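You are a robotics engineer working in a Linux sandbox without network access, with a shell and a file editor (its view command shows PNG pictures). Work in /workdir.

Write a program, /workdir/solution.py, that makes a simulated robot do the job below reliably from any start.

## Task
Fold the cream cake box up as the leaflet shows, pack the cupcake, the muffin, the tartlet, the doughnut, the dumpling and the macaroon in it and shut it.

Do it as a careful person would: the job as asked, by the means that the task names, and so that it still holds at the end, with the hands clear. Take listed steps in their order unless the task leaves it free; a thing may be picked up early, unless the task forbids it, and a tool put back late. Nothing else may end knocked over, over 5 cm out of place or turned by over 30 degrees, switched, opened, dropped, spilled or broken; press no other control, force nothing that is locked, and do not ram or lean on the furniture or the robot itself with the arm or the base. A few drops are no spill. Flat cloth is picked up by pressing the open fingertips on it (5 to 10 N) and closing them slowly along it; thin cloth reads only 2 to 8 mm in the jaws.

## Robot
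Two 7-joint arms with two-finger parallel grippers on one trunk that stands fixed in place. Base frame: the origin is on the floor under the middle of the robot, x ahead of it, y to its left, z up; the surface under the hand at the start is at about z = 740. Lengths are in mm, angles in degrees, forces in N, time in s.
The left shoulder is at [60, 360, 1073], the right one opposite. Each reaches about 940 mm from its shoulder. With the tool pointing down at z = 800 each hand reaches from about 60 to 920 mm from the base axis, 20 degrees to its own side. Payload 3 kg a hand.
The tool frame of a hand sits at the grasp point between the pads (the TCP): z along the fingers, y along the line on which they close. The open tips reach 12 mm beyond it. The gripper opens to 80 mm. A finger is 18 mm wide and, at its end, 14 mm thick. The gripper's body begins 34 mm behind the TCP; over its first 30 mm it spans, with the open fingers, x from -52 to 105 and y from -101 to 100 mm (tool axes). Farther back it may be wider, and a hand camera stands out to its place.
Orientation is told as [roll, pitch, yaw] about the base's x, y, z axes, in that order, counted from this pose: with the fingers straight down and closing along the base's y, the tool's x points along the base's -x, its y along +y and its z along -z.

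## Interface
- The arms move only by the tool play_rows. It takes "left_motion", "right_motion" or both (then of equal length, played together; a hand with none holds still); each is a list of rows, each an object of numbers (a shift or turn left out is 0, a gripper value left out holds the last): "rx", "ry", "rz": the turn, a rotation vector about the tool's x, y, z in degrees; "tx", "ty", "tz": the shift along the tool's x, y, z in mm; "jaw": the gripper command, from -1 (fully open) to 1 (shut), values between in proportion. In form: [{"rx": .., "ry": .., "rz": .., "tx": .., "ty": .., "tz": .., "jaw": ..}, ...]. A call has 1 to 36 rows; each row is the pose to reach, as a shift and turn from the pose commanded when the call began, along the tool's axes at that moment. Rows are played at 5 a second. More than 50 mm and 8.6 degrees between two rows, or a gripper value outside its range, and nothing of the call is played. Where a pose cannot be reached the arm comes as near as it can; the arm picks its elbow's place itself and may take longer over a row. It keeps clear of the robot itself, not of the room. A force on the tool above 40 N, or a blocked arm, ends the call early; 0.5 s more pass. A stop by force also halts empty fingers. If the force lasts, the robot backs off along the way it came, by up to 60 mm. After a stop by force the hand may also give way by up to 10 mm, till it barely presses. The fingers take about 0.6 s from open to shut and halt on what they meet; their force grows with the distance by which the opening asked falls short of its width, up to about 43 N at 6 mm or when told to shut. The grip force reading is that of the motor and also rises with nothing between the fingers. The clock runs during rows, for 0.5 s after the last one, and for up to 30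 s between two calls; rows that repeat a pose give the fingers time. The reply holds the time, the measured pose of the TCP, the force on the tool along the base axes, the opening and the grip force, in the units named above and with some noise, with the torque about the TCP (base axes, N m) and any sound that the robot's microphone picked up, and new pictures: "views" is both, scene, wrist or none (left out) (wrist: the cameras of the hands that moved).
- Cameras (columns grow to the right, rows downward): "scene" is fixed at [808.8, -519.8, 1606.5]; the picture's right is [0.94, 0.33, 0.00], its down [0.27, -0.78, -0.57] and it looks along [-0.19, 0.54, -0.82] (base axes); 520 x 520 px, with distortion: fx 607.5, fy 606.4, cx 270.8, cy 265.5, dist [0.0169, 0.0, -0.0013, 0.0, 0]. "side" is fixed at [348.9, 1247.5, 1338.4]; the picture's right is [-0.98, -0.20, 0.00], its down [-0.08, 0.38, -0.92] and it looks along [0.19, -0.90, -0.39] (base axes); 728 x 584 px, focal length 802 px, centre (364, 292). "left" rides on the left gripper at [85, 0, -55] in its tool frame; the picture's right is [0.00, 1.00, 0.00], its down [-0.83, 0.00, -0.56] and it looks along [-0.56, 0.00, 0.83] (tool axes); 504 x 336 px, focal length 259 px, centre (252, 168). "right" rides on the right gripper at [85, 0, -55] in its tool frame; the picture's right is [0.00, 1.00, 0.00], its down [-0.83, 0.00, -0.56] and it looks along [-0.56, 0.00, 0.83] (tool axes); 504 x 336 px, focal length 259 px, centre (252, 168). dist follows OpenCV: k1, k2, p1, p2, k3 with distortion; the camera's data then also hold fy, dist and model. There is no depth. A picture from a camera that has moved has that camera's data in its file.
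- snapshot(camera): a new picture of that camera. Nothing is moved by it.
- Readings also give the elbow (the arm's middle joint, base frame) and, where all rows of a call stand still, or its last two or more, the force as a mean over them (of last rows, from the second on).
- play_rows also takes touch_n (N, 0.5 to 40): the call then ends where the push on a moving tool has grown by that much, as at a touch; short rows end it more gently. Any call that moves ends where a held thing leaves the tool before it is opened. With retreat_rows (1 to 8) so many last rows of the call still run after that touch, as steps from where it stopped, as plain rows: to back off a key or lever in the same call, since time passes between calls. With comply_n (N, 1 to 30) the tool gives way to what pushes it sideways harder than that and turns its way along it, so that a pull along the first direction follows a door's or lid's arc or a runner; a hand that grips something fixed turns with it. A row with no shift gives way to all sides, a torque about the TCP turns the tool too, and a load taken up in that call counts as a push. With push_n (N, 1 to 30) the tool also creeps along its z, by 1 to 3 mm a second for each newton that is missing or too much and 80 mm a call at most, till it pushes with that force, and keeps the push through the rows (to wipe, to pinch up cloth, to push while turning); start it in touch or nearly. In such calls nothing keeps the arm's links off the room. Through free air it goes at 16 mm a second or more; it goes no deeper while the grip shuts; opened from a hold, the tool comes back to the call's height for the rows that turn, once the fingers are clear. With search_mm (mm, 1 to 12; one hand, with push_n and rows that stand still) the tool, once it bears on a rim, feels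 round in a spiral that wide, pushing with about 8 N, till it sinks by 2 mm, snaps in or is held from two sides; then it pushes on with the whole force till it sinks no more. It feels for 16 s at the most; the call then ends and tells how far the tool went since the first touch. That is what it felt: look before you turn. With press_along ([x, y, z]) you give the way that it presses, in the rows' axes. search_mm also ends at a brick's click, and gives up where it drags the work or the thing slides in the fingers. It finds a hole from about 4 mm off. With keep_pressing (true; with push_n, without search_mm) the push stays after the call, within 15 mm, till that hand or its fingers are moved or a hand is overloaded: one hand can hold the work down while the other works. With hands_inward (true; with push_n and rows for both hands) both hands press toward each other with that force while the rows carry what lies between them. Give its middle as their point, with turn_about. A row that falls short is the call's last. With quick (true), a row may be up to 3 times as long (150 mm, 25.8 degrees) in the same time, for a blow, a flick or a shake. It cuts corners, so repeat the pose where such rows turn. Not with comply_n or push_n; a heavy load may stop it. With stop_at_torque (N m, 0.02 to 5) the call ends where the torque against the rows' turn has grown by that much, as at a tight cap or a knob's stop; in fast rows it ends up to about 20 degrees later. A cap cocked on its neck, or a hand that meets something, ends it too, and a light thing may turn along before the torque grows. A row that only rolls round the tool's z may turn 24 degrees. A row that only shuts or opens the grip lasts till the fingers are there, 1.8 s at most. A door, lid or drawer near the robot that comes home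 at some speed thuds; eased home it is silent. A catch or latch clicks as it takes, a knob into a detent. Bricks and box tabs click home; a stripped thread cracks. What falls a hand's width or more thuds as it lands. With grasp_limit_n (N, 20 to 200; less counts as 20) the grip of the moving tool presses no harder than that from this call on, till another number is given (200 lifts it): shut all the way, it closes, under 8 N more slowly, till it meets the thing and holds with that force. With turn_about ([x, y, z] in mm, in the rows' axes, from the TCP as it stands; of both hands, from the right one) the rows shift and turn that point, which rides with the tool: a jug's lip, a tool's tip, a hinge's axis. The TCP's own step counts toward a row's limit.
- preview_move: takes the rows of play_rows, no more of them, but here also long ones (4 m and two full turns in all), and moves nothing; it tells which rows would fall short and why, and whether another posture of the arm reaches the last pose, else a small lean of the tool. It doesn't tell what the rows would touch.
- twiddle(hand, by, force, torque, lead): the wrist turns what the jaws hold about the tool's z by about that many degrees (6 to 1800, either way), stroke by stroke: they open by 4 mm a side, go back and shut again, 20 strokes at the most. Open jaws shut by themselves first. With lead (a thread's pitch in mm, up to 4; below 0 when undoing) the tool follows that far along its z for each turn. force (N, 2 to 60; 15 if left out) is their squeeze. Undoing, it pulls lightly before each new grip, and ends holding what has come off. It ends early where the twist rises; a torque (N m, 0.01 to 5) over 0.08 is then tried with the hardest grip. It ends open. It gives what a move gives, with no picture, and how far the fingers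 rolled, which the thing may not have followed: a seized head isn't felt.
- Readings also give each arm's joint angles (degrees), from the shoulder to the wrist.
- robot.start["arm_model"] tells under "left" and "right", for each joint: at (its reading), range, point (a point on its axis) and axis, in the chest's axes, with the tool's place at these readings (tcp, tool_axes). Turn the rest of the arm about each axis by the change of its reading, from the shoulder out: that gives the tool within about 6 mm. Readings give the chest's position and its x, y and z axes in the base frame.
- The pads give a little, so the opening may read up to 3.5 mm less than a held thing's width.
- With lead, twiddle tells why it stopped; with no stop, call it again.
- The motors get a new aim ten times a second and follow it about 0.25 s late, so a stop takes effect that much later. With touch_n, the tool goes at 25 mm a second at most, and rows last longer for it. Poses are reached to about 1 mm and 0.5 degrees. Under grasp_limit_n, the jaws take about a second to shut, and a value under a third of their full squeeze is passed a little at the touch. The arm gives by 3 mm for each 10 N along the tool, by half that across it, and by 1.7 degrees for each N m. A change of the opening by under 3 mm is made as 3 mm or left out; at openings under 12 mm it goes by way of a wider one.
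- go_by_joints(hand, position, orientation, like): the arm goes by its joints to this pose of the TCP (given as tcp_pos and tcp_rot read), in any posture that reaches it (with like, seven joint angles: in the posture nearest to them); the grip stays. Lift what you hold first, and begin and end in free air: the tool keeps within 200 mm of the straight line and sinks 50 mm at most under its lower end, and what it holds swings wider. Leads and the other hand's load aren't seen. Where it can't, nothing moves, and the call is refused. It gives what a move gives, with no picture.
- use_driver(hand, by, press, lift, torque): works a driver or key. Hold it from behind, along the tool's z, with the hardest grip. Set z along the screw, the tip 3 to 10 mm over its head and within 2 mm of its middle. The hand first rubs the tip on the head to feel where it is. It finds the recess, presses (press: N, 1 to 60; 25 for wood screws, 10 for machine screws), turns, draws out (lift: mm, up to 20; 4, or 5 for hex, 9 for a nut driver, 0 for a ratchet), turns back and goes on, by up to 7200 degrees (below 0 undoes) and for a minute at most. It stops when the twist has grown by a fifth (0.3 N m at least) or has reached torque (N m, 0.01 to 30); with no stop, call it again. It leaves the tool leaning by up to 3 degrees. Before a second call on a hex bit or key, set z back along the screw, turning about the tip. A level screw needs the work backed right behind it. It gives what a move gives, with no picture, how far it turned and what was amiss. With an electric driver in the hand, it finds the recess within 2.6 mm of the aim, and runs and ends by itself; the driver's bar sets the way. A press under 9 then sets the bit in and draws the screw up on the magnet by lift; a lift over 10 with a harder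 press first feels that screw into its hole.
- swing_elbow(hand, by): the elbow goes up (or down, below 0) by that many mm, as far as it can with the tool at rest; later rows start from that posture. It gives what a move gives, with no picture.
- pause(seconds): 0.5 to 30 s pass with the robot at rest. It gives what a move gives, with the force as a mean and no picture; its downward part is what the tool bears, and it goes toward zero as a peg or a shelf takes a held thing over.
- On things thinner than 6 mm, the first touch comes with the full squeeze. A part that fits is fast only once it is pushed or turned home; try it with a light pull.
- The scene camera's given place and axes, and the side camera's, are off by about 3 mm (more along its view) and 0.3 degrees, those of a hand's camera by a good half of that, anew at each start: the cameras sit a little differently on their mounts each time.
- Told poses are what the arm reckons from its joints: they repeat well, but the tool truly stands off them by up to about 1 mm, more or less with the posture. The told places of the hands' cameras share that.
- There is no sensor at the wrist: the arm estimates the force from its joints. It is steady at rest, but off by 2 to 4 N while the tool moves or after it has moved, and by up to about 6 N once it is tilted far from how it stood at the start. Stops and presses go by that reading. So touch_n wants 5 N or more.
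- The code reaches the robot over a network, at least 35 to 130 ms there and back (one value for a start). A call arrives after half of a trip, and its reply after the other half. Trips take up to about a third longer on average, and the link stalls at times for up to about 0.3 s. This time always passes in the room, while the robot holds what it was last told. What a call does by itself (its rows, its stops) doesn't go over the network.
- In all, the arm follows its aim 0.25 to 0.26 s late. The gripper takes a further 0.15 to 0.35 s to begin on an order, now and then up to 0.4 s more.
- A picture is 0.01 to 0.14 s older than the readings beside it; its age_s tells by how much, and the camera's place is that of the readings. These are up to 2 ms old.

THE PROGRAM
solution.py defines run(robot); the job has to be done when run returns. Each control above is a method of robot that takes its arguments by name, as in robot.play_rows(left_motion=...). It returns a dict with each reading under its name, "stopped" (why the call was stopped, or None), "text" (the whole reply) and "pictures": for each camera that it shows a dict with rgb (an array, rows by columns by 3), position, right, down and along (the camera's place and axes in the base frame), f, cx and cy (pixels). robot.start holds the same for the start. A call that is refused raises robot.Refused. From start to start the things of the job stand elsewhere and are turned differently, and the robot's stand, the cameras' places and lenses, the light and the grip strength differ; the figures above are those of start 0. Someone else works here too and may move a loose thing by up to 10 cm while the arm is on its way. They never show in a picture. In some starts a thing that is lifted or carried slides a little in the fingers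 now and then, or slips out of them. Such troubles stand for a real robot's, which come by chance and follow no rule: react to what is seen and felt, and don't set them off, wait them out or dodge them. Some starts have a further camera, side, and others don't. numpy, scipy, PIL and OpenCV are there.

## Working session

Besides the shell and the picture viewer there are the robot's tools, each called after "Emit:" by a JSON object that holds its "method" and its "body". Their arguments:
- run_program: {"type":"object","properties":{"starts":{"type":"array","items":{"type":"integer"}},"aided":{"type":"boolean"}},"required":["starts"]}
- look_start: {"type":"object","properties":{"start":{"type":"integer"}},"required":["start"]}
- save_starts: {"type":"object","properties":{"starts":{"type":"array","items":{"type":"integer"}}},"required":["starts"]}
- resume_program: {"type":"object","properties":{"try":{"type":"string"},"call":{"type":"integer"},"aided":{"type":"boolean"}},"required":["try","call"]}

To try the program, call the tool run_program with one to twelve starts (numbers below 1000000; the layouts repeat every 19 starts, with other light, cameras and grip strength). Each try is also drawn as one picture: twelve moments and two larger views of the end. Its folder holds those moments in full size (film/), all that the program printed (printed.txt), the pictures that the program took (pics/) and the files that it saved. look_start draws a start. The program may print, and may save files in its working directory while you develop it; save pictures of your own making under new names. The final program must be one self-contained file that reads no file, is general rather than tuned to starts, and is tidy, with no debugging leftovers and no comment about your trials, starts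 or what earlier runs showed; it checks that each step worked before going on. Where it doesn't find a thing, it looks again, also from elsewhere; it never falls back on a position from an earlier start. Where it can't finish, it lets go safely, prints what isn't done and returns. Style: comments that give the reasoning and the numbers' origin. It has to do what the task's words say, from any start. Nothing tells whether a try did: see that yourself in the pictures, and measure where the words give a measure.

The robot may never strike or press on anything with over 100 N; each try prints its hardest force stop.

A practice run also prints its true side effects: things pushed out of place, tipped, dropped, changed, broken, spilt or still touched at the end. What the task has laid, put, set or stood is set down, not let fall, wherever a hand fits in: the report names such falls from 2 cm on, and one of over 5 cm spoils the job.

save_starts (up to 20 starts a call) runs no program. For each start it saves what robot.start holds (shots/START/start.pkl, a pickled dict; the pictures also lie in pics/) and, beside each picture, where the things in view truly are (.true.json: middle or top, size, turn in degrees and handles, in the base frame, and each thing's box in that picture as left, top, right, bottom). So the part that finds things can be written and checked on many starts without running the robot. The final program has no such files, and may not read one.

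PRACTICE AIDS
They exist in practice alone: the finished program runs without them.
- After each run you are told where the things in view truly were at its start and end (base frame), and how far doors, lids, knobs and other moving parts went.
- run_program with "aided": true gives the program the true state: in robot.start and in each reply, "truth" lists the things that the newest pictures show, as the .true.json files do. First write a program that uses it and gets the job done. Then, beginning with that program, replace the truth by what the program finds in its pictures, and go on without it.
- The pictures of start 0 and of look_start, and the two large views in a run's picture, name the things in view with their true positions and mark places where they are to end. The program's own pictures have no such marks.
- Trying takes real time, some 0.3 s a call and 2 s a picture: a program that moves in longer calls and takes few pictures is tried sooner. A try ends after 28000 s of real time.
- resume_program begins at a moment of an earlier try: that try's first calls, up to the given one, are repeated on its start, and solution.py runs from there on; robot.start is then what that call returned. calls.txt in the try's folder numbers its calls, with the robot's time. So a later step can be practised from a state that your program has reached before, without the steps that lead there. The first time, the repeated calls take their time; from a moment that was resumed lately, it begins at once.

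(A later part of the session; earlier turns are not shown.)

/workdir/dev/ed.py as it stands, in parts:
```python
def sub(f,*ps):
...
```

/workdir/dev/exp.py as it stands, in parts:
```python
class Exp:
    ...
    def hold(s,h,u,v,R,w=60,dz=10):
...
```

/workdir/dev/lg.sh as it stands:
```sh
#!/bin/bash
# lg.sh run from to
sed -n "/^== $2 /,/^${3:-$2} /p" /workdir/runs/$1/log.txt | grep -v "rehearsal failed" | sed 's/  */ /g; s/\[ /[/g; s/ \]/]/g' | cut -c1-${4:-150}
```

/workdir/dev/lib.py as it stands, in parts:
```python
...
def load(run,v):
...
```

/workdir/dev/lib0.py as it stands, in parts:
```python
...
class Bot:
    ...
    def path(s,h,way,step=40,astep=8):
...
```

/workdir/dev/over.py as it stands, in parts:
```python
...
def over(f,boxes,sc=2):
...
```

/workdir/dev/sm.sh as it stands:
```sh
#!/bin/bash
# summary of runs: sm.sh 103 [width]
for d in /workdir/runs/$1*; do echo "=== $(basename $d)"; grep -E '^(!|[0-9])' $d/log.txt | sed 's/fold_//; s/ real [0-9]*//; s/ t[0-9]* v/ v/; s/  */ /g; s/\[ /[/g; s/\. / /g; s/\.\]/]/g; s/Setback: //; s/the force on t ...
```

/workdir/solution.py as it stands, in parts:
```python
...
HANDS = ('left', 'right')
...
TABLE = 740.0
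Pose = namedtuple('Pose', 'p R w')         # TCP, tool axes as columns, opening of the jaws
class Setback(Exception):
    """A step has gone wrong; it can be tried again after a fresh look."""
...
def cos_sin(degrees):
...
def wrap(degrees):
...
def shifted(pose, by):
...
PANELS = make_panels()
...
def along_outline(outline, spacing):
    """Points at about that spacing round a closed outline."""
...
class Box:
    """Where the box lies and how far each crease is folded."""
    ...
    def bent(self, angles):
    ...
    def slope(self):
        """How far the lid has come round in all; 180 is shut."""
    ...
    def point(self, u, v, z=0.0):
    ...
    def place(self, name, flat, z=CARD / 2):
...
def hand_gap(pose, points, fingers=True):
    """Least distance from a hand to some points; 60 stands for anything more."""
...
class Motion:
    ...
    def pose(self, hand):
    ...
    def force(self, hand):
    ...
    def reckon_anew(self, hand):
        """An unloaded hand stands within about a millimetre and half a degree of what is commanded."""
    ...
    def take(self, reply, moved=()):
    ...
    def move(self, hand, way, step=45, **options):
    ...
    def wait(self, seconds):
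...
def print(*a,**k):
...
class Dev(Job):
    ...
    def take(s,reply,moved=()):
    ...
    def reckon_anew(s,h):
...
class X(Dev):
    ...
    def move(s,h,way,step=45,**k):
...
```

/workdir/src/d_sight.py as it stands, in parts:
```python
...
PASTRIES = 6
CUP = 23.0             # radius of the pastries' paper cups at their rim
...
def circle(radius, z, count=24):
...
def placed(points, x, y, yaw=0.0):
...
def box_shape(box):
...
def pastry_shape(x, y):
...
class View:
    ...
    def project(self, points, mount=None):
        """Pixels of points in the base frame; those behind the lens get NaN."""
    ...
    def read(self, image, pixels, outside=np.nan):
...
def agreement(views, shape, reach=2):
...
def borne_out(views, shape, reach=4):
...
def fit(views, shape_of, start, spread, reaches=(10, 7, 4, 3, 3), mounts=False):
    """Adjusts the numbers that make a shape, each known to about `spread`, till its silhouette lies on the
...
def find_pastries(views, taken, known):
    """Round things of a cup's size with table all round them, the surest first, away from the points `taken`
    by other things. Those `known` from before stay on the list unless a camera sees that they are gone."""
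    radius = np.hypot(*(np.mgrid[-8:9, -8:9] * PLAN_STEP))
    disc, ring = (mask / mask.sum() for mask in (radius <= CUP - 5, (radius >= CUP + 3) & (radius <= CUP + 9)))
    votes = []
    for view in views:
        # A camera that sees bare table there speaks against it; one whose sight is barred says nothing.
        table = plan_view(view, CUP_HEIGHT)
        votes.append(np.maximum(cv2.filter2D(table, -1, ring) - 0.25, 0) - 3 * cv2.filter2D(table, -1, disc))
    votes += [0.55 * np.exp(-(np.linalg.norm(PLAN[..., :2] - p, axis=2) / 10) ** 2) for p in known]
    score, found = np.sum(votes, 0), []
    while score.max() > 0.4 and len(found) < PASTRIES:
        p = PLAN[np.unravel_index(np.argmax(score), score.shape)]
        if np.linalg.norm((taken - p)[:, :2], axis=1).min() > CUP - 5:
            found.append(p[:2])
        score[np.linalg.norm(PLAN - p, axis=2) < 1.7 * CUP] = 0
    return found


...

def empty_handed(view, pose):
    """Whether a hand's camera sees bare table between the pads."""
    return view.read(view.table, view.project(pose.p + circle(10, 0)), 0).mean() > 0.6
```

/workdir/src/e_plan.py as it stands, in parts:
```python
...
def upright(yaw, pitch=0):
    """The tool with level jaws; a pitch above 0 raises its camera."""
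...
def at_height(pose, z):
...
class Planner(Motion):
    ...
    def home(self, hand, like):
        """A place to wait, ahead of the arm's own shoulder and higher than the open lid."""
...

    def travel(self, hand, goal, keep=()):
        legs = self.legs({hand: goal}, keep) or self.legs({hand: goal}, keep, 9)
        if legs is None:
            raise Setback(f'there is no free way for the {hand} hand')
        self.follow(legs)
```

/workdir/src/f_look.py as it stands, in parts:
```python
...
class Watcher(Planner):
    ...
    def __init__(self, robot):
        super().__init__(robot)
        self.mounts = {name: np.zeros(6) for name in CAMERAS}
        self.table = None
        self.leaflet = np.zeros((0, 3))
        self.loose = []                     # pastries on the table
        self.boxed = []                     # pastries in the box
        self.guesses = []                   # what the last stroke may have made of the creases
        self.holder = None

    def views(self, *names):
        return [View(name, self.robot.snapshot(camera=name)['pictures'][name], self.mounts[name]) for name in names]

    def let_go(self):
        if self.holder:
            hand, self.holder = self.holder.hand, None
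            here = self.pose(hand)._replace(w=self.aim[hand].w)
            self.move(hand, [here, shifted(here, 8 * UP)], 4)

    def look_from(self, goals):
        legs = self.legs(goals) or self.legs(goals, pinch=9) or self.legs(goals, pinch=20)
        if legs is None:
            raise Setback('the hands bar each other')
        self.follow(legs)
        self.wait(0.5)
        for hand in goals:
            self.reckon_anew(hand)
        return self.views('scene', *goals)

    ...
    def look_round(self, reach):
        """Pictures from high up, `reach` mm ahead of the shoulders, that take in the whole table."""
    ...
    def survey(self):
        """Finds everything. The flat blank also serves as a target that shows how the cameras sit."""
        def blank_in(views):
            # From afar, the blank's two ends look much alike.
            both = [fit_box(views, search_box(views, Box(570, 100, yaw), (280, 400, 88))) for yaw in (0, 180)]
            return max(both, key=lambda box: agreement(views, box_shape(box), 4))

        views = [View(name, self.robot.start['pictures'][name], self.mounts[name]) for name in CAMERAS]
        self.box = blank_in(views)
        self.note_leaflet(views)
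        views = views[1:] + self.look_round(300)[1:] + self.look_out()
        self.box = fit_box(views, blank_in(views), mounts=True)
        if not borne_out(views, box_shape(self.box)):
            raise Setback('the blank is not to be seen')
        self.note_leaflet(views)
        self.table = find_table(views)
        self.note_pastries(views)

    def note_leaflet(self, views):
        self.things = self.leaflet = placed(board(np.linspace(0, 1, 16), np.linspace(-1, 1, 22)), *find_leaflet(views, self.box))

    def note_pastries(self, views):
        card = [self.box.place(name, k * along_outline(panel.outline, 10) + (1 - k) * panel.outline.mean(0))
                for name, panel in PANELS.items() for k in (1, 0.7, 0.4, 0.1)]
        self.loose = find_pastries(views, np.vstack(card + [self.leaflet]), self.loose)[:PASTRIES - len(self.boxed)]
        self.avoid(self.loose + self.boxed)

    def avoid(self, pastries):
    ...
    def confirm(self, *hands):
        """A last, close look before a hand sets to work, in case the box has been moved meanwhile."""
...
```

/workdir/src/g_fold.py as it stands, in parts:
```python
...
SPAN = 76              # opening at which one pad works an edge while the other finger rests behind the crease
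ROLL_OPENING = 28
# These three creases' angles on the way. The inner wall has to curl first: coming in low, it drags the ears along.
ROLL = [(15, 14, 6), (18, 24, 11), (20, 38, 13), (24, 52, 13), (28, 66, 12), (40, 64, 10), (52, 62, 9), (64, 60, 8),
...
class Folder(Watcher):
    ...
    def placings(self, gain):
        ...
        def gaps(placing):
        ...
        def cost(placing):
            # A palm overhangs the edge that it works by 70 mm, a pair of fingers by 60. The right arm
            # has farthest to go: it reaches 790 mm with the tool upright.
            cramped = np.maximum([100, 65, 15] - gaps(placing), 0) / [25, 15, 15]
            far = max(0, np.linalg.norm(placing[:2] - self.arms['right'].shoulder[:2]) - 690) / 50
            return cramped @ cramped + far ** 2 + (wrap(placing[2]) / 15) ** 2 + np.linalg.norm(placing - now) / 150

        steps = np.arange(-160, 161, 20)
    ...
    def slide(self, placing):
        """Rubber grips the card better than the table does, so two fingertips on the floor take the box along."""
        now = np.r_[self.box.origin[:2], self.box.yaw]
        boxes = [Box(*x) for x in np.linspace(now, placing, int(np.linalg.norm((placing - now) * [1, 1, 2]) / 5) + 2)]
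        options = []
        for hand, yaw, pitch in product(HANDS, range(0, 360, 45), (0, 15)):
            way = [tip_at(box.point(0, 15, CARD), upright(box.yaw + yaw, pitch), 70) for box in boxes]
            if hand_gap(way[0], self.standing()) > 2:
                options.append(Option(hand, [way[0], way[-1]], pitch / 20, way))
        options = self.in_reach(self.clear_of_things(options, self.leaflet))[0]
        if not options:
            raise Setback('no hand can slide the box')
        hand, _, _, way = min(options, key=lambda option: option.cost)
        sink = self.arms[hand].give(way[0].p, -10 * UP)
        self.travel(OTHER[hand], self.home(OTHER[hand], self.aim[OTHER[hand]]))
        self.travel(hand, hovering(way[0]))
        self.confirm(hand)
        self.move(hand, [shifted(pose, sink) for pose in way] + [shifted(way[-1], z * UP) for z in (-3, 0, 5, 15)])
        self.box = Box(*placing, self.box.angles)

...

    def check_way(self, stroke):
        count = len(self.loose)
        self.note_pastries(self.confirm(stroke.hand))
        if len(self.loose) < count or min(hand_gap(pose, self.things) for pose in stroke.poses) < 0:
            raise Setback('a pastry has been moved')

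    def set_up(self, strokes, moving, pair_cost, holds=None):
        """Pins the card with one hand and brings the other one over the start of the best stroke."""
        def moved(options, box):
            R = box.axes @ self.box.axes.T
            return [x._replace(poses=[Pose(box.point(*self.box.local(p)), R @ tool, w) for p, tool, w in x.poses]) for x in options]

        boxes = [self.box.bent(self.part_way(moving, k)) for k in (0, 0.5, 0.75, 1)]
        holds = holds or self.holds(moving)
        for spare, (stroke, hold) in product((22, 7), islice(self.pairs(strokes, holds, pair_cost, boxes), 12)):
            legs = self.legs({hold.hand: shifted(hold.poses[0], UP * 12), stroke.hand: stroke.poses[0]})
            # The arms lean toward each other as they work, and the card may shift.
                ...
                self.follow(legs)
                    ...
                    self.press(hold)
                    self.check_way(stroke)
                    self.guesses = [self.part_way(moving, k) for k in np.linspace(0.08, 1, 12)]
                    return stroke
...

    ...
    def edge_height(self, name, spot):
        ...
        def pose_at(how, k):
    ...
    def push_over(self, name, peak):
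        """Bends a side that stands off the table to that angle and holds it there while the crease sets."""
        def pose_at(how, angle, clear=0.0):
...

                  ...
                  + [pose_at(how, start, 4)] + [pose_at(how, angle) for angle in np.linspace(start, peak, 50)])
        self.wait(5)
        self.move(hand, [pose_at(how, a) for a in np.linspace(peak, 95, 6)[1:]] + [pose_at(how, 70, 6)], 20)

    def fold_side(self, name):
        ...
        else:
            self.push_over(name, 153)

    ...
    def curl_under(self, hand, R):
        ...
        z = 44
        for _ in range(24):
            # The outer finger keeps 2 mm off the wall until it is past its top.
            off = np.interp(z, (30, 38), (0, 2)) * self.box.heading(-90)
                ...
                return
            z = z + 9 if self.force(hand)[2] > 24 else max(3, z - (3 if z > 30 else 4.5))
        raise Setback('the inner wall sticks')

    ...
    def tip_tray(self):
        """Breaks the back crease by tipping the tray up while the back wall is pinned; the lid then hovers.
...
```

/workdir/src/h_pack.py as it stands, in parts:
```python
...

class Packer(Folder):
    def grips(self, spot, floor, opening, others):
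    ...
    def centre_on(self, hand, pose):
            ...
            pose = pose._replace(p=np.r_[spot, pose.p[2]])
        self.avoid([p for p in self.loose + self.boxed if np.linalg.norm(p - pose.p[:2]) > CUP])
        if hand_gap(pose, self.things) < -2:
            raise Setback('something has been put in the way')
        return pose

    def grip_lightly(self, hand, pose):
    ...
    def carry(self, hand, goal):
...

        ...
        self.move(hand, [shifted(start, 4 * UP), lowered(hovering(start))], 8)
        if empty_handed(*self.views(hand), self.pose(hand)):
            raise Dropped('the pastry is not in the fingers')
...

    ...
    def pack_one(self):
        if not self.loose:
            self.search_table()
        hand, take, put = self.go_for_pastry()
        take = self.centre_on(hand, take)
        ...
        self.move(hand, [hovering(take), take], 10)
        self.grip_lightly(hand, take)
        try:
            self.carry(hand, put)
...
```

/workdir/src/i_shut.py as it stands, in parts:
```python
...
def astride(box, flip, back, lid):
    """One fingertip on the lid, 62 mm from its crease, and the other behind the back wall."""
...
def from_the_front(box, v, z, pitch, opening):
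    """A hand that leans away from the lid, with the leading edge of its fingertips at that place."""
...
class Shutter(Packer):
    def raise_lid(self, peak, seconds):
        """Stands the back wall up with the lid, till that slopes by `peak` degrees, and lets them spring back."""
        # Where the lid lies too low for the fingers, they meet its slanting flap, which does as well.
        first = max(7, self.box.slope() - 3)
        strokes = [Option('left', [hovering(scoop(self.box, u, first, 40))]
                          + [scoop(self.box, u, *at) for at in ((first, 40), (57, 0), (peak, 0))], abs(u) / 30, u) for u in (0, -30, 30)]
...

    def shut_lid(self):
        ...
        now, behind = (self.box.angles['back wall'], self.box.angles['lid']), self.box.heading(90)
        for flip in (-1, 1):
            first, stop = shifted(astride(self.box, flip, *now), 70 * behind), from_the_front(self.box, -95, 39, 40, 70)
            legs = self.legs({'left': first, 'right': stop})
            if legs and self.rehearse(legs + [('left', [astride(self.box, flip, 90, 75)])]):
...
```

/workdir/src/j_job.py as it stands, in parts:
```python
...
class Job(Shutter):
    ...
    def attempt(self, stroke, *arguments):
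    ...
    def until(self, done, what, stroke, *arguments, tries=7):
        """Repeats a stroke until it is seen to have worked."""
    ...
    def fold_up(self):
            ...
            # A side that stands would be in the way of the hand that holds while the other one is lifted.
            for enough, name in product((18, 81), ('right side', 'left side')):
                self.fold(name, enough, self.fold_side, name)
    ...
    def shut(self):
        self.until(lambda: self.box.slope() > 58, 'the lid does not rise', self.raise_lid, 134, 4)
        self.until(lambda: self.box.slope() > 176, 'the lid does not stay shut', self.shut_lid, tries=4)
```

View /workdir/dev/a.png

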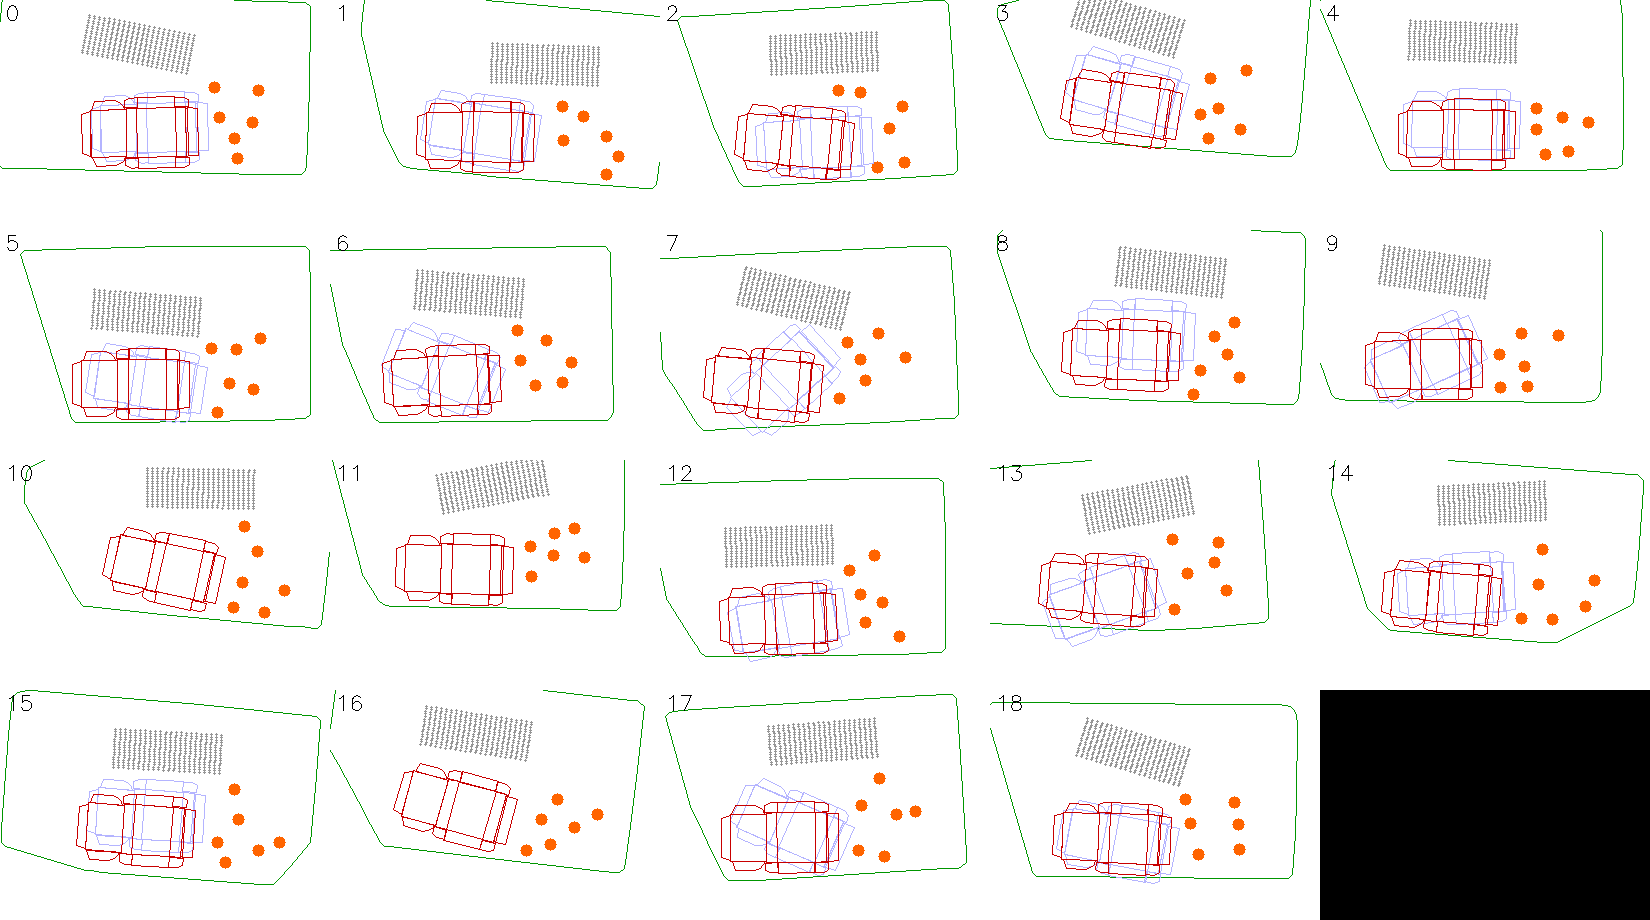

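```bash
cd /workdir && dev/lg.sh 105_start0 6 7 130; dev/lg.sh 105_start0 14 14 110 | tail -32 | head -22; dev/lg.sh 105_start3 30 30 130;  dev/lg.sh 105_start8 29 29 130
```

```text
== 6 fold_side RS
 l 253.5 [-77.5 -34. 28.9] e [0. 0.2 0.1] F [-0.8 1.3 0.1] w 0.0 33.4 | oF [0.6 -0.3 0.6]
 l 260.2 [-77.5 -34. 17.1] e [2.1 -0.9 7.] F [6.2 1.2 18.9] w 0.0 32.7 | oF [0.3 -0.8 1.4]
 l 261.2 [-77.6 -34. 17.] e [2.8 -1.4 9.8] F [6. 2.2 27.] w 0.0 33.2 | oF [0.3 -0.8 1.4]
 confirm v13 [0. 0.] 0.0 
 PAIR ('right', 180, 0) [151. -52. 74.] hold ('left', -60, -17) (-80, -30) 3.9 s cpu
 r 273.6 [80.1 -51.8 36.7] e [2.9 0.2 6.2] F [5.6 -2.6 11.4] w 0.0 29.3 | oF [4.2 2.1 27.7]
 r 281.1 [128.5 -51.8 45.4] e [-1.2 0.2 0.1] F [-1.5 1.1 1.7] w 0.0 29.4 | oF [2.7 1.5 28.2]
 l 282.6 [-78.8 -34.1 25.] e [-0.2 -0.3 -0.1] F [-0.5 1.3 0.5] w 0.0 33.3 | oF [-1.6 1.3 2.1]
6 fold_side RS t292 v14: RS=83 RFE=-6 RBE=-6 real 376
== 7 fold_side LS
 r 306.0 [75.2 -60.5 28.1] e [0. -0.5 -0.7] F [-1.2 -1.2 3.9] w 0.0 31.8 | oF [-0.4 1.2 -0.9]
 r 313.3 [75.2 -60.6 16.3] e [1.8 0.8 6.2] F [-1.7 -2.8 15.9] w 0.0 31.5 | oF [-0.9 1.2 0.]
 r 314.5 [75.1 -60.7 16.2] e [2.9 1.8 10.8] F [-2.7 -1.8 22.6] w 0.0 31.3 | oF [-0.8 1.1 0.2]
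 confirm v15 [0. 0.] 0.0 
 PAIR ('left', 0, 0) [-152. -18. 74.] hold ('right', 180, -17) (80, -60) 5.9 s cpu
 l 327.2 [-78.9 -18.4 35.2] e [-1.7 -0.4 4.7] F [-8.6 1.7 12.2] w 0.0 33.4 | oF [0.9 0.3 21.2]
 l 334.7 [-130.1 -17.9 45.5] e [-0.3 0.1 0.2] F [0.1 0.2 0.9] w 0.0 33.0 | oF [0.4 0.4 20.8]
 r 336.3 [75.8 -60.8 23.3] e [0.3 0. -0.9] F [-1.2 -0.5 1.1] w 0.0 31.7 | oF [0. -0.3 1.1]
7 fold_side LS t346 v16: LS=85 LFE=-12 LBE=-12 real 448
 l 598.4 [-0.3 100.6 16.8] e [3.2 -0.2 10.4] F [5. -0.2 23.8] w 0.0 33.4 | oF [0. -0.1 1.3]
 confirm v29 [0. 0.] 0.0 ANG ERR {'WT': (1, 16.1), 'FW': (17, 11.0)}
 PAIR ('right', 180, 0) [-0. -198. 74.] hold ('left', -90, -17) (0, 105) 3.1 s cpu
 r 600.0 [-0.5 -198.5 35.9] e [-0.5 -0.6 -0.2] F [-0.7 -0.9 2.5] w 27.8 0.1 | oF [4.7 -0.2 23.8]
 r 604.0 [0.4 -65.3 62.8] e [0.4 1.4 3.8] F [0.8 -0.8 8.1] w 27.8 0.2 | oF [4.8 -0.4 23.8]
 r 605.0 [0.4 -65.3 59.5] e [0.4 1. 3.5] F [0.9 -0.8 8.2] w 27.8 0.2 | oF [5. 0.1 23.5]
 r 605.9 [0.5 -65.5 58.] e [0.5 0.8 5.] F [0.3 -0.6 10.5] w 27.8 0.2 | oF [4.9 -0.4 23.5]
 r 606.8 [0.4 -64.6 57.5] e [0.4 1.7 7.5] F [-0.6 -2.3 16.8] w 27.8 0.0 | oF [5.6 -0.3 22.9]
 r 607.8 [0.2 -64.1 57.5] e [0.2 1.4 10.5] F [-2.8 -2.8 22.9] w 27.8 0.0 | oF [5.7 -0.3 22.8]
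 r 608.7 [0.5 -62.8 57.2] e [0.5 2. 13.2] F [-4.3 -3.1 28.4] w 27.8 0.1 | oF [6.2 -0. 22.7]
 r 610.5 [0.2 -65.2 57.7] e [0.2 1.1 4.7] F [0.8 -1.1 10.5] w 27.8 0.4 | oF [5.1 -0.1 23.4]
 r 611.4 [0.2 -65. 57.5] e [0.2 1.3 7.5] F [0.6 -1.7 16.] w 27.8 0.1 | oF [5.4 -0.1 23.1]
 r 612.4 [0.4 -63.9 57.4] e [0.4 1.6 10.4] F [-1. -2.8 22.3] w 27.8 0.0 | oF [5.9 -0.2 23.1]
 r 613.4 [0.4 -62.5 57.3] e [0.4 2.3 13.3] F [-2.5 -3.3 28.1] w 27.8 0.2 | oF [5.8 -0. 22.7]
 r 615.1 [0.2 -65.1 57.6] e [0.2 1.2 4.6] F [1.2 -0.4 10.2] w 28.2 1.3 | oF [4.9 0. 23.4]
 r 616.1 [0.2 -64.9 57.4] e [0.2 1.4 7.4] F [0.5 -2.1 16.] w 28.2 0.1 | oF [5.3 -0. 23.1]
 r 617.0 [0.4 -63.8 57.2] e [0.4 1.7 10.2] F [-1.1 -3. 22.] w 27.8 0.4 | oF [5.4 0.1 22.9]
 r 618.0 [0.3 -62.6 57.3] e [0.3 2.2 13.3] F [-3.5 -3.9 28.7] w 27.8 0.0 | oF [5.5 -0.1 23.]
 r 619.9 [0.3 -65.3 57.5] e [0.3 1. 4.5] F [0.7 -0.5 10.4] w 28.2 1.3 | oF [4.7 0. 23.7]
 r 620.8 [0.3 -65. 57.4] e [0.3 1.3 7.4] F [-0. -2.3 16.3] w 28.2 0.7 | oF [5.2 0.1 23.]
 r 621.8 [0.4 -64.2 57.2] e [0.4 1.3 10.2] F [-1.5 -2.8 22.3] w 28.2 0.8 | oF [5.5 0.2 23.]
 r 622.7 [0.4 -62.6 57.4] e [0.4 2.2 13.4] F [-4.1 -2.9 28.1] w 28.2 0.9 | oF [5.7 -0.1 22.8]
== 30 raise_lid 
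 r 1306.2 [-0.1 -76.4 60.6] e [1.5 0.3 6.5] F [2.8 2.6 14.9] w 0.0 28.6 | oF [-2.1 -0.7 -0.8]
 r 1307.4 [-0.2 -76.5 60.4] e [2.7 1.5 11.8] F [2.6 4.5 26.] w 0.0 28.6 | oF [-2.1 -0.6 -0.8]
 confirm v80 [0. 0.] 0.0 ANG ERR {'LF': (50, 55.8)}
 PAIR ('left', 90, 45) [0. 284. 104.] hold ('right', 90, -40) (0, -74) 0.3 s cpu
30 raise_lid t1339 v81: BW=40 lid=11 food 0+6 ANG ERR {'LF': (50, 55.8), 'lid': (11, 6.5)} real 1518
== 29 raise_lid 
 r 1302.1 [-0.4 -76.7 59.8] e [1.3 -0.1 5.7] F [2.8 -0.4 12.2] w 0.0 33.7 | oF [0. 1.1 2.9]
 r 1303.6 [-0.6 -76.7 59.2] e [2.7 1.4 11.9] F [2.9 2.4 25.3] w 0.0 34.0 | oF [-0.1 1.2 3.]
 confirm v77 [0. 0.] 0.0 
 PAIR ('left', 90, 45) [0. 281. 108.] hold ('right', 90, -40) (0, -74) 0.3 s cpu
 l 1312.9 [0. 6. 136.5] e [0. -0.2 -0.4] F [0.7 4. 3.6] w 0.0 33.7 | oF [2.5 -0.8 26.3]
 RECKON left [1.5 -0.7 -1.1] 0.1
29 raise_lid t1336 v78: BW=44 lid=24 food 0+6 real 1515
```

```bash
cd /workdir && cat > /tmp/e.py <<'E'
exec(open('/workdir/dev/ed.py').read())
# slide in circles, keep off the left shoulder
sub('src/g_fold.py',
("""            # has farthest to go: it reaches 790 mm with the tool upright.
            cramped = np.maximum([100, 65, 15] - gaps(placing), 0) / [25, 15, 15]
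            far = max(0, np.linalg.norm(placing[:2] - self.arms['right'].shoulder[:2]) - 690) / 50
            return cramped @ cramped + far ** 2 + (wrap(placing[2]) / 15) ** 2 + np.linalg.norm(placing - now) / 150
""","""            # reaches 790 mm with the tool upright, and the left one has little play within 300 mm.
            near, far = (np.linalg.norm(placing[:2] - self.arms[hand].shoulder[:2]) for hand in HANDS)
            cramped = np.maximum(np.r_[[100, 65, 15] - gaps(placing), 450 - near, far - 690], 0) / [25, 15, 15, 25, 50]
            return cramped @ cramped + (wrap(placing[2]) / 15) ** 2 + np.linalg.norm(placing - now) / 150
"""),
("""        boxes = [Box(*x) for x in np.linspace(now, placing, int(np.linalg.norm((placing - now) * [1, 1, 2]) / 5) + 2)]
""","""        # The floor rubs on the table farther out than the fingertips do, so it turns only while it glides:
        # a degree takes about 8 mm. What the way lacks of that is made up by small circles.
        straight = np.linalg.norm((placing - now)[:2])
        loops = np.ceil(max(0, 8 * abs(placing[2] - now[2]) - straight) / (2 * np.pi * LOOP))
        shares = np.linspace(0, 1, int((straight + 2 * np.pi * LOOP * loops) / 5) + 2)
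        boxes = [Box(*now + k * (placing - now) + LOOP * min(1, 2 * loops * min(k, 1 - k)) * np.r_[cos_sin(360 * loops * k), 0])
                 for k in shares]
"""),
("ROLL_OPENING = 28\n","LOOP = 12              # radius of the circles in which the box is moved to turn it\nROLL_OPENING = 28\n"),
("""        self.wait(5)
        self.move(hand, [pose_at(how, a) for a in np.linspace(peak, 95, 6)[1:]]""",
"""        self.move(hand, [shifted(self.aim[hand], self.aim[hand].p - self.pose(hand).p)], 1.5)    # as far as the arm has given
        self.wait(5)
        self.move(hand, [pose_at(how, a) for a in np.linspace(peak, 95, 6)[1:]]"""),
("self.push_over(name, 153)","self.push_over(name, 151)"),
("z = z + 9 if self.force(hand)[2] > 24 else","z = 50 if self.force(hand)[2] > 24 else"),
("""        z = 44
        for _ in range(24):""","""        z = 44
        for _ in range(32):"""),
)
# pastries
sub('src/d_sight.py',
("""by other things. Those `known` from before stay on the list unless a camera sees that they are gone.""",
 """by other things. Those `known` from before needn't be in sight."""),
("""def empty_handed(view, pose):
    \"\"\"Whether a hand's camera sees bare table between the pads.\"\"\"
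    return view.read(view.table, view.project(pose.p + circle(10, 0)), 0).mean() > 0.6
""","""def bare_share(views, points):
    \"\"\"The largest share of these points through which one camera sees the table.\"\"\"
    return max(view.read(view.table, view.project(points), 0).mean() for view in views)
"""))
sub('src/f_look.py',
("""    def note_pastries(self, views):
        card = [self.box.place(name, k * along_outline(panel.outline, 10) + (1 - k) * panel.outline.mean(0))
                for name, panel in PANELS.items() for k in (1, 0.7, 0.4, 0.1)]
        self.loose = find_pastries(views, np.vstack(card + [self.leaflet]), self.loose)[:PASTRIES - len(self.boxed)]
        self.avoid(self.loose + self.boxed)
""","""    def pastries_in(self, views):
        card = [self.box.place(name, k * along_outline(panel.outline, 10) + (1 - k) * panel.outline.mean(0))
                for name, panel in PANELS.items() for k in (1, 0.7, 0.4, 0.1)]
        return find_pastries(views, np.vstack(card + [self.leaflet]), self.loose)

    def note_pastries(self, views):
        self.loose = self.pastries_in(views)[:PASTRIES - len(self.boxed)]
        self.avoid(self.loose + self.boxed)

    def strike_off(self, views):
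        \"\"\"Forgets the pastries that are seen to be gone, and tells how many they were.\"\"\"
        count = len(self.loose)
        self.loose = [p for p in self.loose if bare_share(views, placed(circle(14, 15), *p)) < 0.3]
        self.avoid(self.loose + self.boxed)
        return count - len(self.loose)
"""),
("""        self.guesses = []
        self.note_pastries(views)

    def search_table(self):
        self.note_pastries(self.look_round(300) + self.look_round(480)[1:])
""","""        self.guesses = []
        self.strike_off(views)
        # Seen at a slant, anything tall may pass for a pastry, so missing ones are sought from above.
        for reach in (300, 480):
            if len(self.loose + self.boxed) < PASTRIES:
                views += self.look_round(reach)
                self.note_pastries(views)
        if self.box.slope() > 160:
            self.look_along_lid()

    def look_along_lid(self):
        \"\"\"From above, a lid that is a finger's width ajar looks shut. From low behind, it then tops the front wall.\"\"\"
        views = self.look_from({'left': Pose(self.box.point(0, 230, 100), upright(self.box.yaw - 90, -20), 80)})[1:]
        boxes = [self.box.bent({'back wall': 88, 'lid': lid, 'lid flap': 85}) for lid in range(70, 95)]
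        scores = np.array([agreement(views, box_shape(box)) for box in boxes])
        self.box = boxes[np.flatnonzero(scores > scores.max() - 8)[-1]]
"""),
("""    def look_from(self, goals):
        legs = self.legs(goals) or self.legs(goals, pinch=9) or self.legs(goals, pinch=20)
        if legs is None:
            raise Setback('the hands bar each other')
""","""    def look_from(self, goals):
        legs = self.legs(goals) or self.legs(goals, pinch=9) or self.legs(goals, pinch=20)
        if legs is None:
            self.unwind()
            raise Setback('the arms were in a tangle')
"""))
sub('src/g_fold.py',
("""    def check_way(self, stroke):
        count = len(self.loose)
        self.note_pastries(self.confirm(stroke.hand))
        if len(self.loose) < count or min(hand_gap(pose, self.things) for pose in stroke.poses) < 0:
            raise Setback('a pastry has been moved')

""",""),
("""                    self.check_way(stroke)
""","""                    if self.strike_off(self.confirm(stroke.hand)):
                        raise Setback('a pastry has been moved')
"""))
sub('src/h_pack.py',
("""            self.note_pastries(views)
            spot = min(self.loose, key=lambda p: np.linalg.norm(p - pose.p[:2]), default=pose.p[:2])
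            spot = fit(views[1:], lambda p: pastry_shape(*p), spot, [6, 6])
            if np.linalg.norm(spot - pose.p[:2]) > 14 or not borne_out(views[1:], pastry_shape(*spot)):
                raise Setback('the pastry has been moved')
""","""            spot = min(self.pastries_in(views), key=lambda p: np.linalg.norm(p - pose.p[:2]), default=pose.p[:2])
            spot = fit(views[1:], lambda p: pastry_shape(*p), spot, [6, 6])
            if np.linalg.norm(spot - pose.p[:2]) > 14 or not borne_out(views[1:], pastry_shape(*spot)):
                self.loose = apart(self.loose, pose)
                raise Setback('the pastry has been moved')
"""),
("""        self.avoid([p for p in self.loose + self.boxed if np.linalg.norm(p - pose.p[:2]) > CUP])
        if hand_gap(pose, self.things) < -2:
            raise Setback('something has been put in the way')
        return pose
""","""            self.loose = apart(self.loose, pose) + [spot]
        if self.strike_off(views):
            raise Setback('another pastry has been moved')
        self.avoid(apart(self.loose + self.boxed, pose))
        return pose
"""),
("""class Packer(Folder):""","""def apart(pastries, pose):
    \"\"\"All but the pastry between the jaws.\"\"\"
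    return [p for p in pastries if np.linalg.norm(p - pose.p[:2]) > CUP]


class Packer(Folder):"""),
("if empty_handed(*self.views(hand), self.pose(hand)):","if bare_share(self.views(hand), self.pose(hand).p + circle(10, 0)) > 0.6:"),
("""        if not self.loose:
            self.search_table()
""",""),
("""        self.grip_lightly(hand, take)
""","""        self.loose = apart(self.loose, take)
        self.grip_lightly(hand, take)
"""))
sub('src/e_plan.py',
("""    def travel(self, hand, goal, keep=()):""","""    def unwind(self):
        \"\"\"A wrist that has passed its straight pose may have flipped over. Only a move by the joints undoes that.\"\"\"
        for hand in HANDS:
            with suppress(Setback):
                self.move(hand, [at_height(self.aim[hand], TABLE + 300)], 20)
        for hand in HANDS:
            with suppress(Setback, self.robot.Refused):
                self.take(self.robot.go_by_joints(hand=hand, position=self.home(hand, self.aim[hand]).p.tolist(),
                                                  orientation=[0, 0, 0], like=self.robot.start['arm_model'][hand]['at']))
            self.reckon_anew(hand)

    def travel(self, hand, goal, keep=()):"""))
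sub('src/i_shut.py',
("""        # Where the lid lies too low for the fingers, they meet its slanting flap, which does as well.
        first = max(7, self.box.slope() - 3)
""","""        if self.edge_height('lid', (0, 263.5)) < 12:        # too low for the fingertips to get under it
            return self.tip_tray()
        first = max(7, self.box.slope() - 3)
"""),
("""        for flip in (-1, 1):
            first, stop = shifted(astride(self.box, flip, *now), 70 * behind), from_the_front(self.box, -95, 39, 40, 70)
""","""        room = 75 + 3 * max(0, 62 - self.box.slope())        # for the palm to come down behind the lid's far end
        for flip in (-1, 1):
            first, stop = shifted(astride(self.box, flip, *now), room * behind), from_the_front(self.box, -95, 39, 40, 70)
"""))
sub('src/j_job.py',("tries=7","tries=12"),("product((18, 81)","product((18, 83)"),
("""        self.until(lambda: self.box.slope() > 58, 'the lid does not rise', self.raise_lid, 134, 4)
        self.until(lambda: self.box.slope() > 176,""","""        # Held well past upright, both creases take a set, which leaves less spring for the flap to hold.
        for _ in range(3):
            if self.box.slope() < 56:
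                self.attempt(self.raise_lid, 134, 4)
        self.until(lambda: self.box.slope() > 178,"""))
E
python3 /tmp/e.py; cat > dev/y7.py <<'E'
def run(robot):
    d=Dev(robot)
    for step in STEPS:
        try: eval(step)
        except (Unfinished,Setback) as e: print('UNFINISHED',e)
E
cat > dev/go.sh <<'E'
#!/bin/bash
# go.sh run mark step... : dev build that evaluates the steps
cd /workdir; r=$1; m=$2; shift 2; python3 dev/mk.py y7 $r $m; python3 -c "import sys; print('STEPS=',sys.argv[1:])" "$@" >> solution.py
E
chmod +x dev/go.sh; dev/go.sh 105_start7 0 "d.make_room()"
```

```text
resume 105_start7 call 11 survey
```

Emit:
{"method": "resume_program", "body": {"try": "105_start7", "call": 11, "aided": true}}

```text
start 7: the program ran to its end; ended at 122 s after 45 calls; force stops 0; side effects: none; picture: runs/107_start7/film.png
truly, at the start (base frame, mm): cream cake box middle [522.0, 244.0, 741.0], turned 43.0 degrees; cupcake middle [667.0, -93.0, 754.0], turned -30.0 degrees; cream cake box inside top [521.0, 246.0, 743.0], turned 43.0 degrees; muffin middle [632.0, 31.0, 755.0], turned 93.0 degrees; tartlet middle [407.0, 65.0, 752.0], turned 75.0 degrees; doughnut middle [481.0, -40.0, 754.0], turned 144.0 degrees; dumpling middle [573.0, -199.0, 755.0], turned 93.0 degrees; macaroon middle [563.0, -18.0, 755.0], turned -63.0 degrees; cream cake box back wall middle [455.0, 316.0, 741.0], turned to -0.0 degrees (shut 90.0, open 0.0); cream cake box right side middle [610.0, 327.0, 741.0], turned to 0.0 degrees (shut 90.0, open 0.0); cream cake box front wall middle [589.0, 173.0, 741.0], turned to -0.0 degrees (shut 90.0, open 0.0); cream cake box right back ear middle [543.0, 398.0, 741.0], turned to 0.0 degrees (shut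 90.0, open 0.0); cream cake box left side middle [434.0, 162.0, 741.0], turned to 0.0 degrees (shut 90.0, open 0.0); cream cake box wall top middle [606.0, 155.0, 741.0], turned to -0.0 degrees (shut 90.0, open 0.0); cream cake box left back ear middle [367.0, 233.0, 741.0], turned to 0.0 degrees (shut 90.0, open 0.0); cream cake box lid middle [391.0, 384.0, 741.0], turned to -0.0 degrees (shut 90.0, open 0.0)
truly, at the end (base frame, mm): cream cake box middle [496.0, 292.0, 742.0], turned -1.0 degrees; cupcake middle [667.0, -93.0, 754.0], turned -30.0 degrees; cream cake box inside top [496.0, 294.0, 743.0], turned -1.0 degrees; muffin middle [632.0, 31.0, 755.0], turned 93.0 degrees; tartlet middle [407.0, 65.0, 752.0], turned 75.0 degrees; doughnut middle [481.0, -40.0, 754.0], turned 144.0 degrees; dumpling middle [573.0, -199.0, 755.0], turned 93.0 degrees; macaroon middle [563.0, -18.0, 755.0], turned -63.0 degrees; cream cake box inner wall middle [494.0, 144.0, 742.0], turned to -0.0 degrees (shut 90.0, open 0.0); cream cake box lid middle [498.0, 483.0, 742.0], turned to -0.0 degrees (shut 90.0, open 0.0); cream cake box lid flap middle [499.0, 572.0, 741.0], turned to 0.0 degrees (shut 90.0, open 0.0); cream cake box wall top middle [494.0, 169.0, 742.0], turned to -0.0 degrees (shut 90.0, open 0.0); cream cake box front wall middle [495.0, 194.0, 742.0], turned to 0.0 degrees (shut 90.0, open 0.0); cream cake box left lid wing middle [388.0, 487.0, 742.0], turned to 0.0 degrees (shut 90.0, open 0.0); cream cake box right lid wing middle [609.0, 485.0, 742.0], turned to 0.0 degrees (shut 90.0, open 0.0); cream cake box back wall middle [497.0, 390.0, 742.0], turned to -0.0 degrees (shut 90.0, open 0.0)
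truly, parts that move: cream cake box back wall turns from 90 (shut) to 0 (open) degrees: -0 at the start, -0 to -0 on the way, -0 at the end; cream cake box right side turns from 90 (shut) to 0 (open) degrees: 0 at the start, 0 to 0 on the way, 0 at the end; cream cake box front wall turns from 90 (shut) to 0 (open) degrees: -0 at the start, -0 to -0 on the way, 0 at the end; cream cake box right back ear turns from 90 (shut) to 0 (open) degrees: 0 at the start, 0 to 0.1 on the way, 0.1 at the end; cream cake box left side turns from 90 (shut) to 0 (open) degrees: 0 at the start, 0 to 0 on the way, 0 at the end; cream cake box wall top turns from 90 (shut) to 0 (open) degrees: -0 at the start, -0 to -0 on the way, -0 at the end; cream cake box left back ear turns from 90 (shut) to 0 (open) degrees: 0 at the start, 0 to 0.1 on the way, 0.1 at the end; cream cake box lid turns from 90 (shut) to 0 (open) degrees: -0 at the start, -0 to -0 on the way, -0 at the end
```

```bash
cd /workdir && dev/sm.sh 107; cat > dev/multi.py <<'E'
# multi.py "run mark step;step" ... : one dev build that serves several resumes (picked by the robot's time)
import sys,glob,pickle,base64,os
src=''.join(open(f).read() for f in sorted(glob.glob('/workdir/src/[a-y]_*.py'))); A=[]
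for a in sys.argv[1:]:
    r,m,steps=a.split(' ',2); d=f'/workdir/runs/{r}'
    st=pickle.load(open(d+'/v%03d.pkl'%int(m[1:]),'rb'))['state'] if m[0]=='v' else pickle.load(open(d+'/marks.pkl','rb'))[int(m)]
    n=[l.split()[0] for l in open(d+'/calls.txt') if l.split()[0].isdigit() and float(l.split()[1])<=st['t']+0.051 and 'snapshot' not in l and 'preview' not in l]
    print('resume',r,'call',n[-1],st['name']); A.append((st,steps.split(';')))
s='\nimport pickle,base64\nALL=pickle.loads(base64.b64decode(%r))\n'%base64.b64encode(pickle.dumps(A))
extra=open('/workdir/dev/extra.py').read() if os.path.exists('/workdir/dev/extra.py') else ''
open('/workdir/solution.py','w').write(src+s+open('/workdir/dev/harness.py').read()+extra+'''
def run(robot):
    global STATE
    STATE,steps=min(ALL,key=lambda a:abs(a[0]['t']-robot.start['time_s']))
    d=Dev(robot)
    for step in steps:
        try: eval(step,dict(globals(),d=d))
        except (Unfinished,Setback) as e: print('UNFINISHED',e)
''')
E
python3 dev/multi.py "105_start0 21 d.fold_up()" "105_start8 30 d.attempt(lambda:0)" "105_start7 13 d.attempt(d.fold_ear,'left back ear',84)"
```

```text
=== 107_start7
0 slide v2: moved [16 55 -27]|1 slide v4: moved [-6 1 -14]|! a pose was out of reach|2 slide v6: moved [6 -3 -3]
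resume 105_start0 call 605 fold_on_lid LF
resume 105_start8 call 799 shut_lid 
resume 105_start7 call 272 fold_ear RFE
```

Emit:
{"method": "resume_program", "body": {"try": "105_start0", "call": 605, "aided": true}}

```text
start 0: the program ran to its end; ended at 1028 s after 84 calls; force stops 0; side effects: none; picture: runs/108_start0/film.png
truly, at the start (base frame, mm): cream cake box middle [572.0, 117.0, 741.0], turned 1.0 degrees; cupcake middle [590.0, -228.0, 754.0], turned -3.0 degrees; cream cake box inside top [572.0, 119.0, 743.0], turned 1.0 degrees; muffin middle [720.0, -254.0, 755.0], turned -153.0 degrees; tartlet middle [611.0, -96.0, 752.0], turned 5.0 degrees; doughnut middle [448.0, -168.0, 754.0], turned 89.0 degrees; dumpling middle [528.0, -154.0, 755.0], turned -11.0 degrees; macaroon middle [733.0, -76.0, 755.0], turned 81.0 degrees; cream cake box left side middle [452.0, 115.0, 741.0], turned to 0.0 degrees (shut 90.0, open 0.0); cream cake box back wall middle [570.0, 215.0, 741.0], turned to -0.0 degrees (shut 90.0, open 0.0); cream cake box left back ear middle [450.0, 212.0, 741.0], turned to 0.0 degrees (shut 90.0, open 0.0); cream cake box front wall middle [574.0, 19.0, 741.0], turned to -0.0 degrees (shut 90.0, open 0.0); cream cake box left front ear middle [454.0, 14.0, 741.0], turned to -0.0 degrees (shut 90.0, open 0.0); cream cake box lid middle [569.0, 308.0, 741.0], turned to 0.0 degrees (shut 90.0, open 0.0); cream cake box left lid wing middle [458.0, 309.0, 741.0], turned to 0.0 degrees (shut 90.0, open 0.0); cream cake box wall top middle [575.0, -6.0, 741.0], turned to -0.0 degrees (shut 90.0, open 0.0)
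truly, at the end (base frame, mm): cream cake box middle [553.0, 160.0, 741.0], turned -2.0 degrees; cupcake middle [590.0, -228.0, 754.0], turned -3.0 degrees; cream cake box inside top [553.0, 161.0, 743.0], turned -2.0 degrees; muffin middle [720.0, -254.0, 755.0], turned -153.0 degrees; tartlet middle [611.0, -96.0, 752.0], turned 5.0 degrees; doughnut middle [448.0, -168.0, 754.0], turned 89.0 degrees; dumpling middle [528.0, -154.0, 755.0], turned -11.0 degrees; macaroon middle [733.0, -76.0, 755.0], turned 81.0 degrees; cream cake box lid flap middle [561.0, 433.0, 761.0], turned to 46.2 degrees (shut 90.0, open 0.0); cream cake box wall top middle [550.0, 86.0, 785.0], turned to 83.8 degrees (shut 90.0, open 0.0); cream cake box lid middle [558.0, 351.0, 746.0], turned to -1.2 degrees (shut 90.0, open 0.0); cream cake box left lid wing middle [464.0, 356.0, 762.0], turned to 88.4 degrees (shut 90.0, open 0.0); cream cake box right lid wing middle [653.0, 350.0, 762.0], turned to 89.8 degrees (shut 90.0, open 0.0); cream cake box front wall middle [550.0, 83.0, 763.0], turned to 89.3 degrees (shut 90.0, open 0.0); cream cake box inner wall middle [551.0, 90.0, 764.0], turned to 95.2 degrees (shut 90.0, open 0.0); cream cake box right front ear middle [622.0, 84.0, 763.0], turned to 89.5 degrees (shut 90.0, open 0.0)
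truly, parts that move: cream cake box left side turns from 90 (shut) to 0 (open) degrees: 0 at the start, 0 to 146.5 on the way, 88.7 at the end; cream cake box back wall turns from 90 (shut) to 0 (open) degrees: -0 at the start, -0.1 to 8 on the way, 3 at the end; cream cake box left back ear turns from 90 (shut) to 0 (open) degrees: 0 at the start, -27.9 to 139.6 on the way, 79.9 at the end; cream cake box front wall turns from 90 (shut) to 0 (open) degrees: -0 at the start, -0 to 91 on the way, 89.3 at the end; cream cake box left front ear turns from 90 (shut) to 0 (open) degrees: -0 at the start, -27.9 to 127.2 on the way, 89.5 at the end; cream cake box lid turns from 90 (shut) to 0 (open) degrees: 0 at the start, -2 to 1.2 on the way, -1.2 at the end; cream cake box left lid wing turns from 90 (shut) to 0 (open) degrees: 0 at the start, 0 to 155.6 on the way, 88.4 at the end; cream cake box wall top turns from 90 (shut) to 0 (open) degrees: -0 at the start, -0 to 99.2 on the way, 83.8 at the end
```

Emit:
{"method": "resume_program", "body": {"try": "105_start7", "call": 272, "aided": true}}

```text
start 7: the program ran to its end; ended at 624 s after 48 calls; force stops 0; side effects: none; picture: runs/109_start7/film.png
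truly, at the start (base frame, mm): cream cake box middle [522.0, 244.0, 741.0], turned 43.0 degrees; cupcake middle [667.0, -93.0, 754.0], turned -30.0 degrees; cream cake box inside top [521.0, 246.0, 743.0], turned 43.0 degrees; muffin middle [632.0, 31.0, 755.0], turned 93.0 degrees; tartlet middle [407.0, 65.0, 752.0], turned 75.0 degrees; doughnut middle [481.0, -40.0, 754.0], turned 144.0 degrees; dumpling middle [573.0, -199.0, 755.0], turned 93.0 degrees; macaroon middle [563.0, -18.0, 755.0], turned -63.0 degrees; cream cake box back wall middle [455.0, 316.0, 741.0], turned to -0.0 degrees (shut 90.0, open 0.0); cream cake box right side middle [610.0, 327.0, 741.0], turned to 0.0 degrees (shut 90.0, open 0.0); cream cake box front wall middle [589.0, 173.0, 741.0], turned to -0.0 degrees (shut 90.0, open 0.0); cream cake box right back ear middle [543.0, 398.0, 741.0], turned to 0.0 degrees (shut 90.0, open 0.0); cream cake box left side middle [434.0, 162.0, 741.0], turned to 0.0 degrees (shut 90.0, open 0.0); cream cake box wall top middle [606.0, 155.0, 741.0], turned to -0.0 degrees (shut 90.0, open 0.0); cream cake box left back ear middle [367.0, 233.0, 741.0], turned to 0.0 degrees (shut 90.0, open 0.0); cream cake box lid middle [391.0, 384.0, 741.0], turned to -0.0 degrees (shut 90.0, open 0.0)
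truly, at the end (base frame, mm): cream cake box middle [440.0, 320.0, 742.0], turned 9.0 degrees; cupcake middle [667.0, -93.0, 754.0], turned -30.0 degrees; cream cake box inside top [440.0, 321.0, 743.0], turned 9.0 degrees; muffin middle [632.0, 31.0, 755.0], turned 93.0 degrees; tartlet middle [407.0, 65.0, 752.0], turned 75.0 degrees; doughnut middle [481.0, -40.0, 754.0], turned 144.0 degrees; dumpling middle [573.0, -199.0, 755.0], turned 93.0 degrees; macaroon middle [563.0, -18.0, 755.0], turned -63.0 degrees; cream cake box lid middle [410.0, 509.0, 741.0], turned to 0.1 degrees (shut 90.0, open 0.0); cream cake box lid flap middle [396.0, 596.0, 741.0], turned to 0.0 degrees (shut 90.0, open 0.0); cream cake box inner wall middle [463.0, 174.0, 742.0], turned to -0.0 degrees (shut 90.0, open 0.0); cream cake box left front ear middle [376.0, 227.0, 767.0], turned to 72.7 degrees (shut 90.0, open 0.0); cream cake box wall top middle [459.0, 198.0, 742.0], turned to 0.2 degrees (shut 90.0, open 0.0); cream cake box right lid wing middle [519.0, 529.0, 742.0], turned to 0.0 degrees (shut 90.0, open 0.0); cream cake box front wall middle [456.0, 223.0, 742.0], turned to 0.0 degrees (shut 90.0, open 0.0); cream cake box right back ear middle [531.0, 432.0, 762.0], turned to -10.1 degrees (shut 90.0, open 0.0)
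truly, parts that move: cream cake box back wall turns from 90 (shut) to 0 (open) degrees: -0 at the start, -0.1 to -0 on the way, -0.1 at the end; cream cake box right side turns from 90 (shut) to 0 (open) degrees: 0 at the start, 0 to 145.1 on the way, 80 at the end; cream cake box front wall turns from 90 (shut) to 0 (open) degrees: -0 at the start, -0 to -0 on the way, 0 at the end; cream cake box right back ear turns from 90 (shut) to 0 (open) degrees: 0 at the start, -25.2 to 0 on the way, -10.1 at the end; cream cake box left side turns from 90 (shut) to 0 (open) degrees: 0 at the start, 0 to 143.2 on the way, 79.3 at the end; cream cake box wall top turns from 90 (shut) to 0 (open) degrees: -0 at the start, -0 to 0.2 on the way, 0.2 at the end; cream cake box left back ear turns from 90 (shut) to 0 (open) degrees: 0 at the start, -20.3 to 140.5 on the way, 80.7 at the end; cream cake box lid turns from 90 (shut) to 0 (open) degrees: -0 at the start, -0 to 0.1 on the way, 0.1 at the end
```

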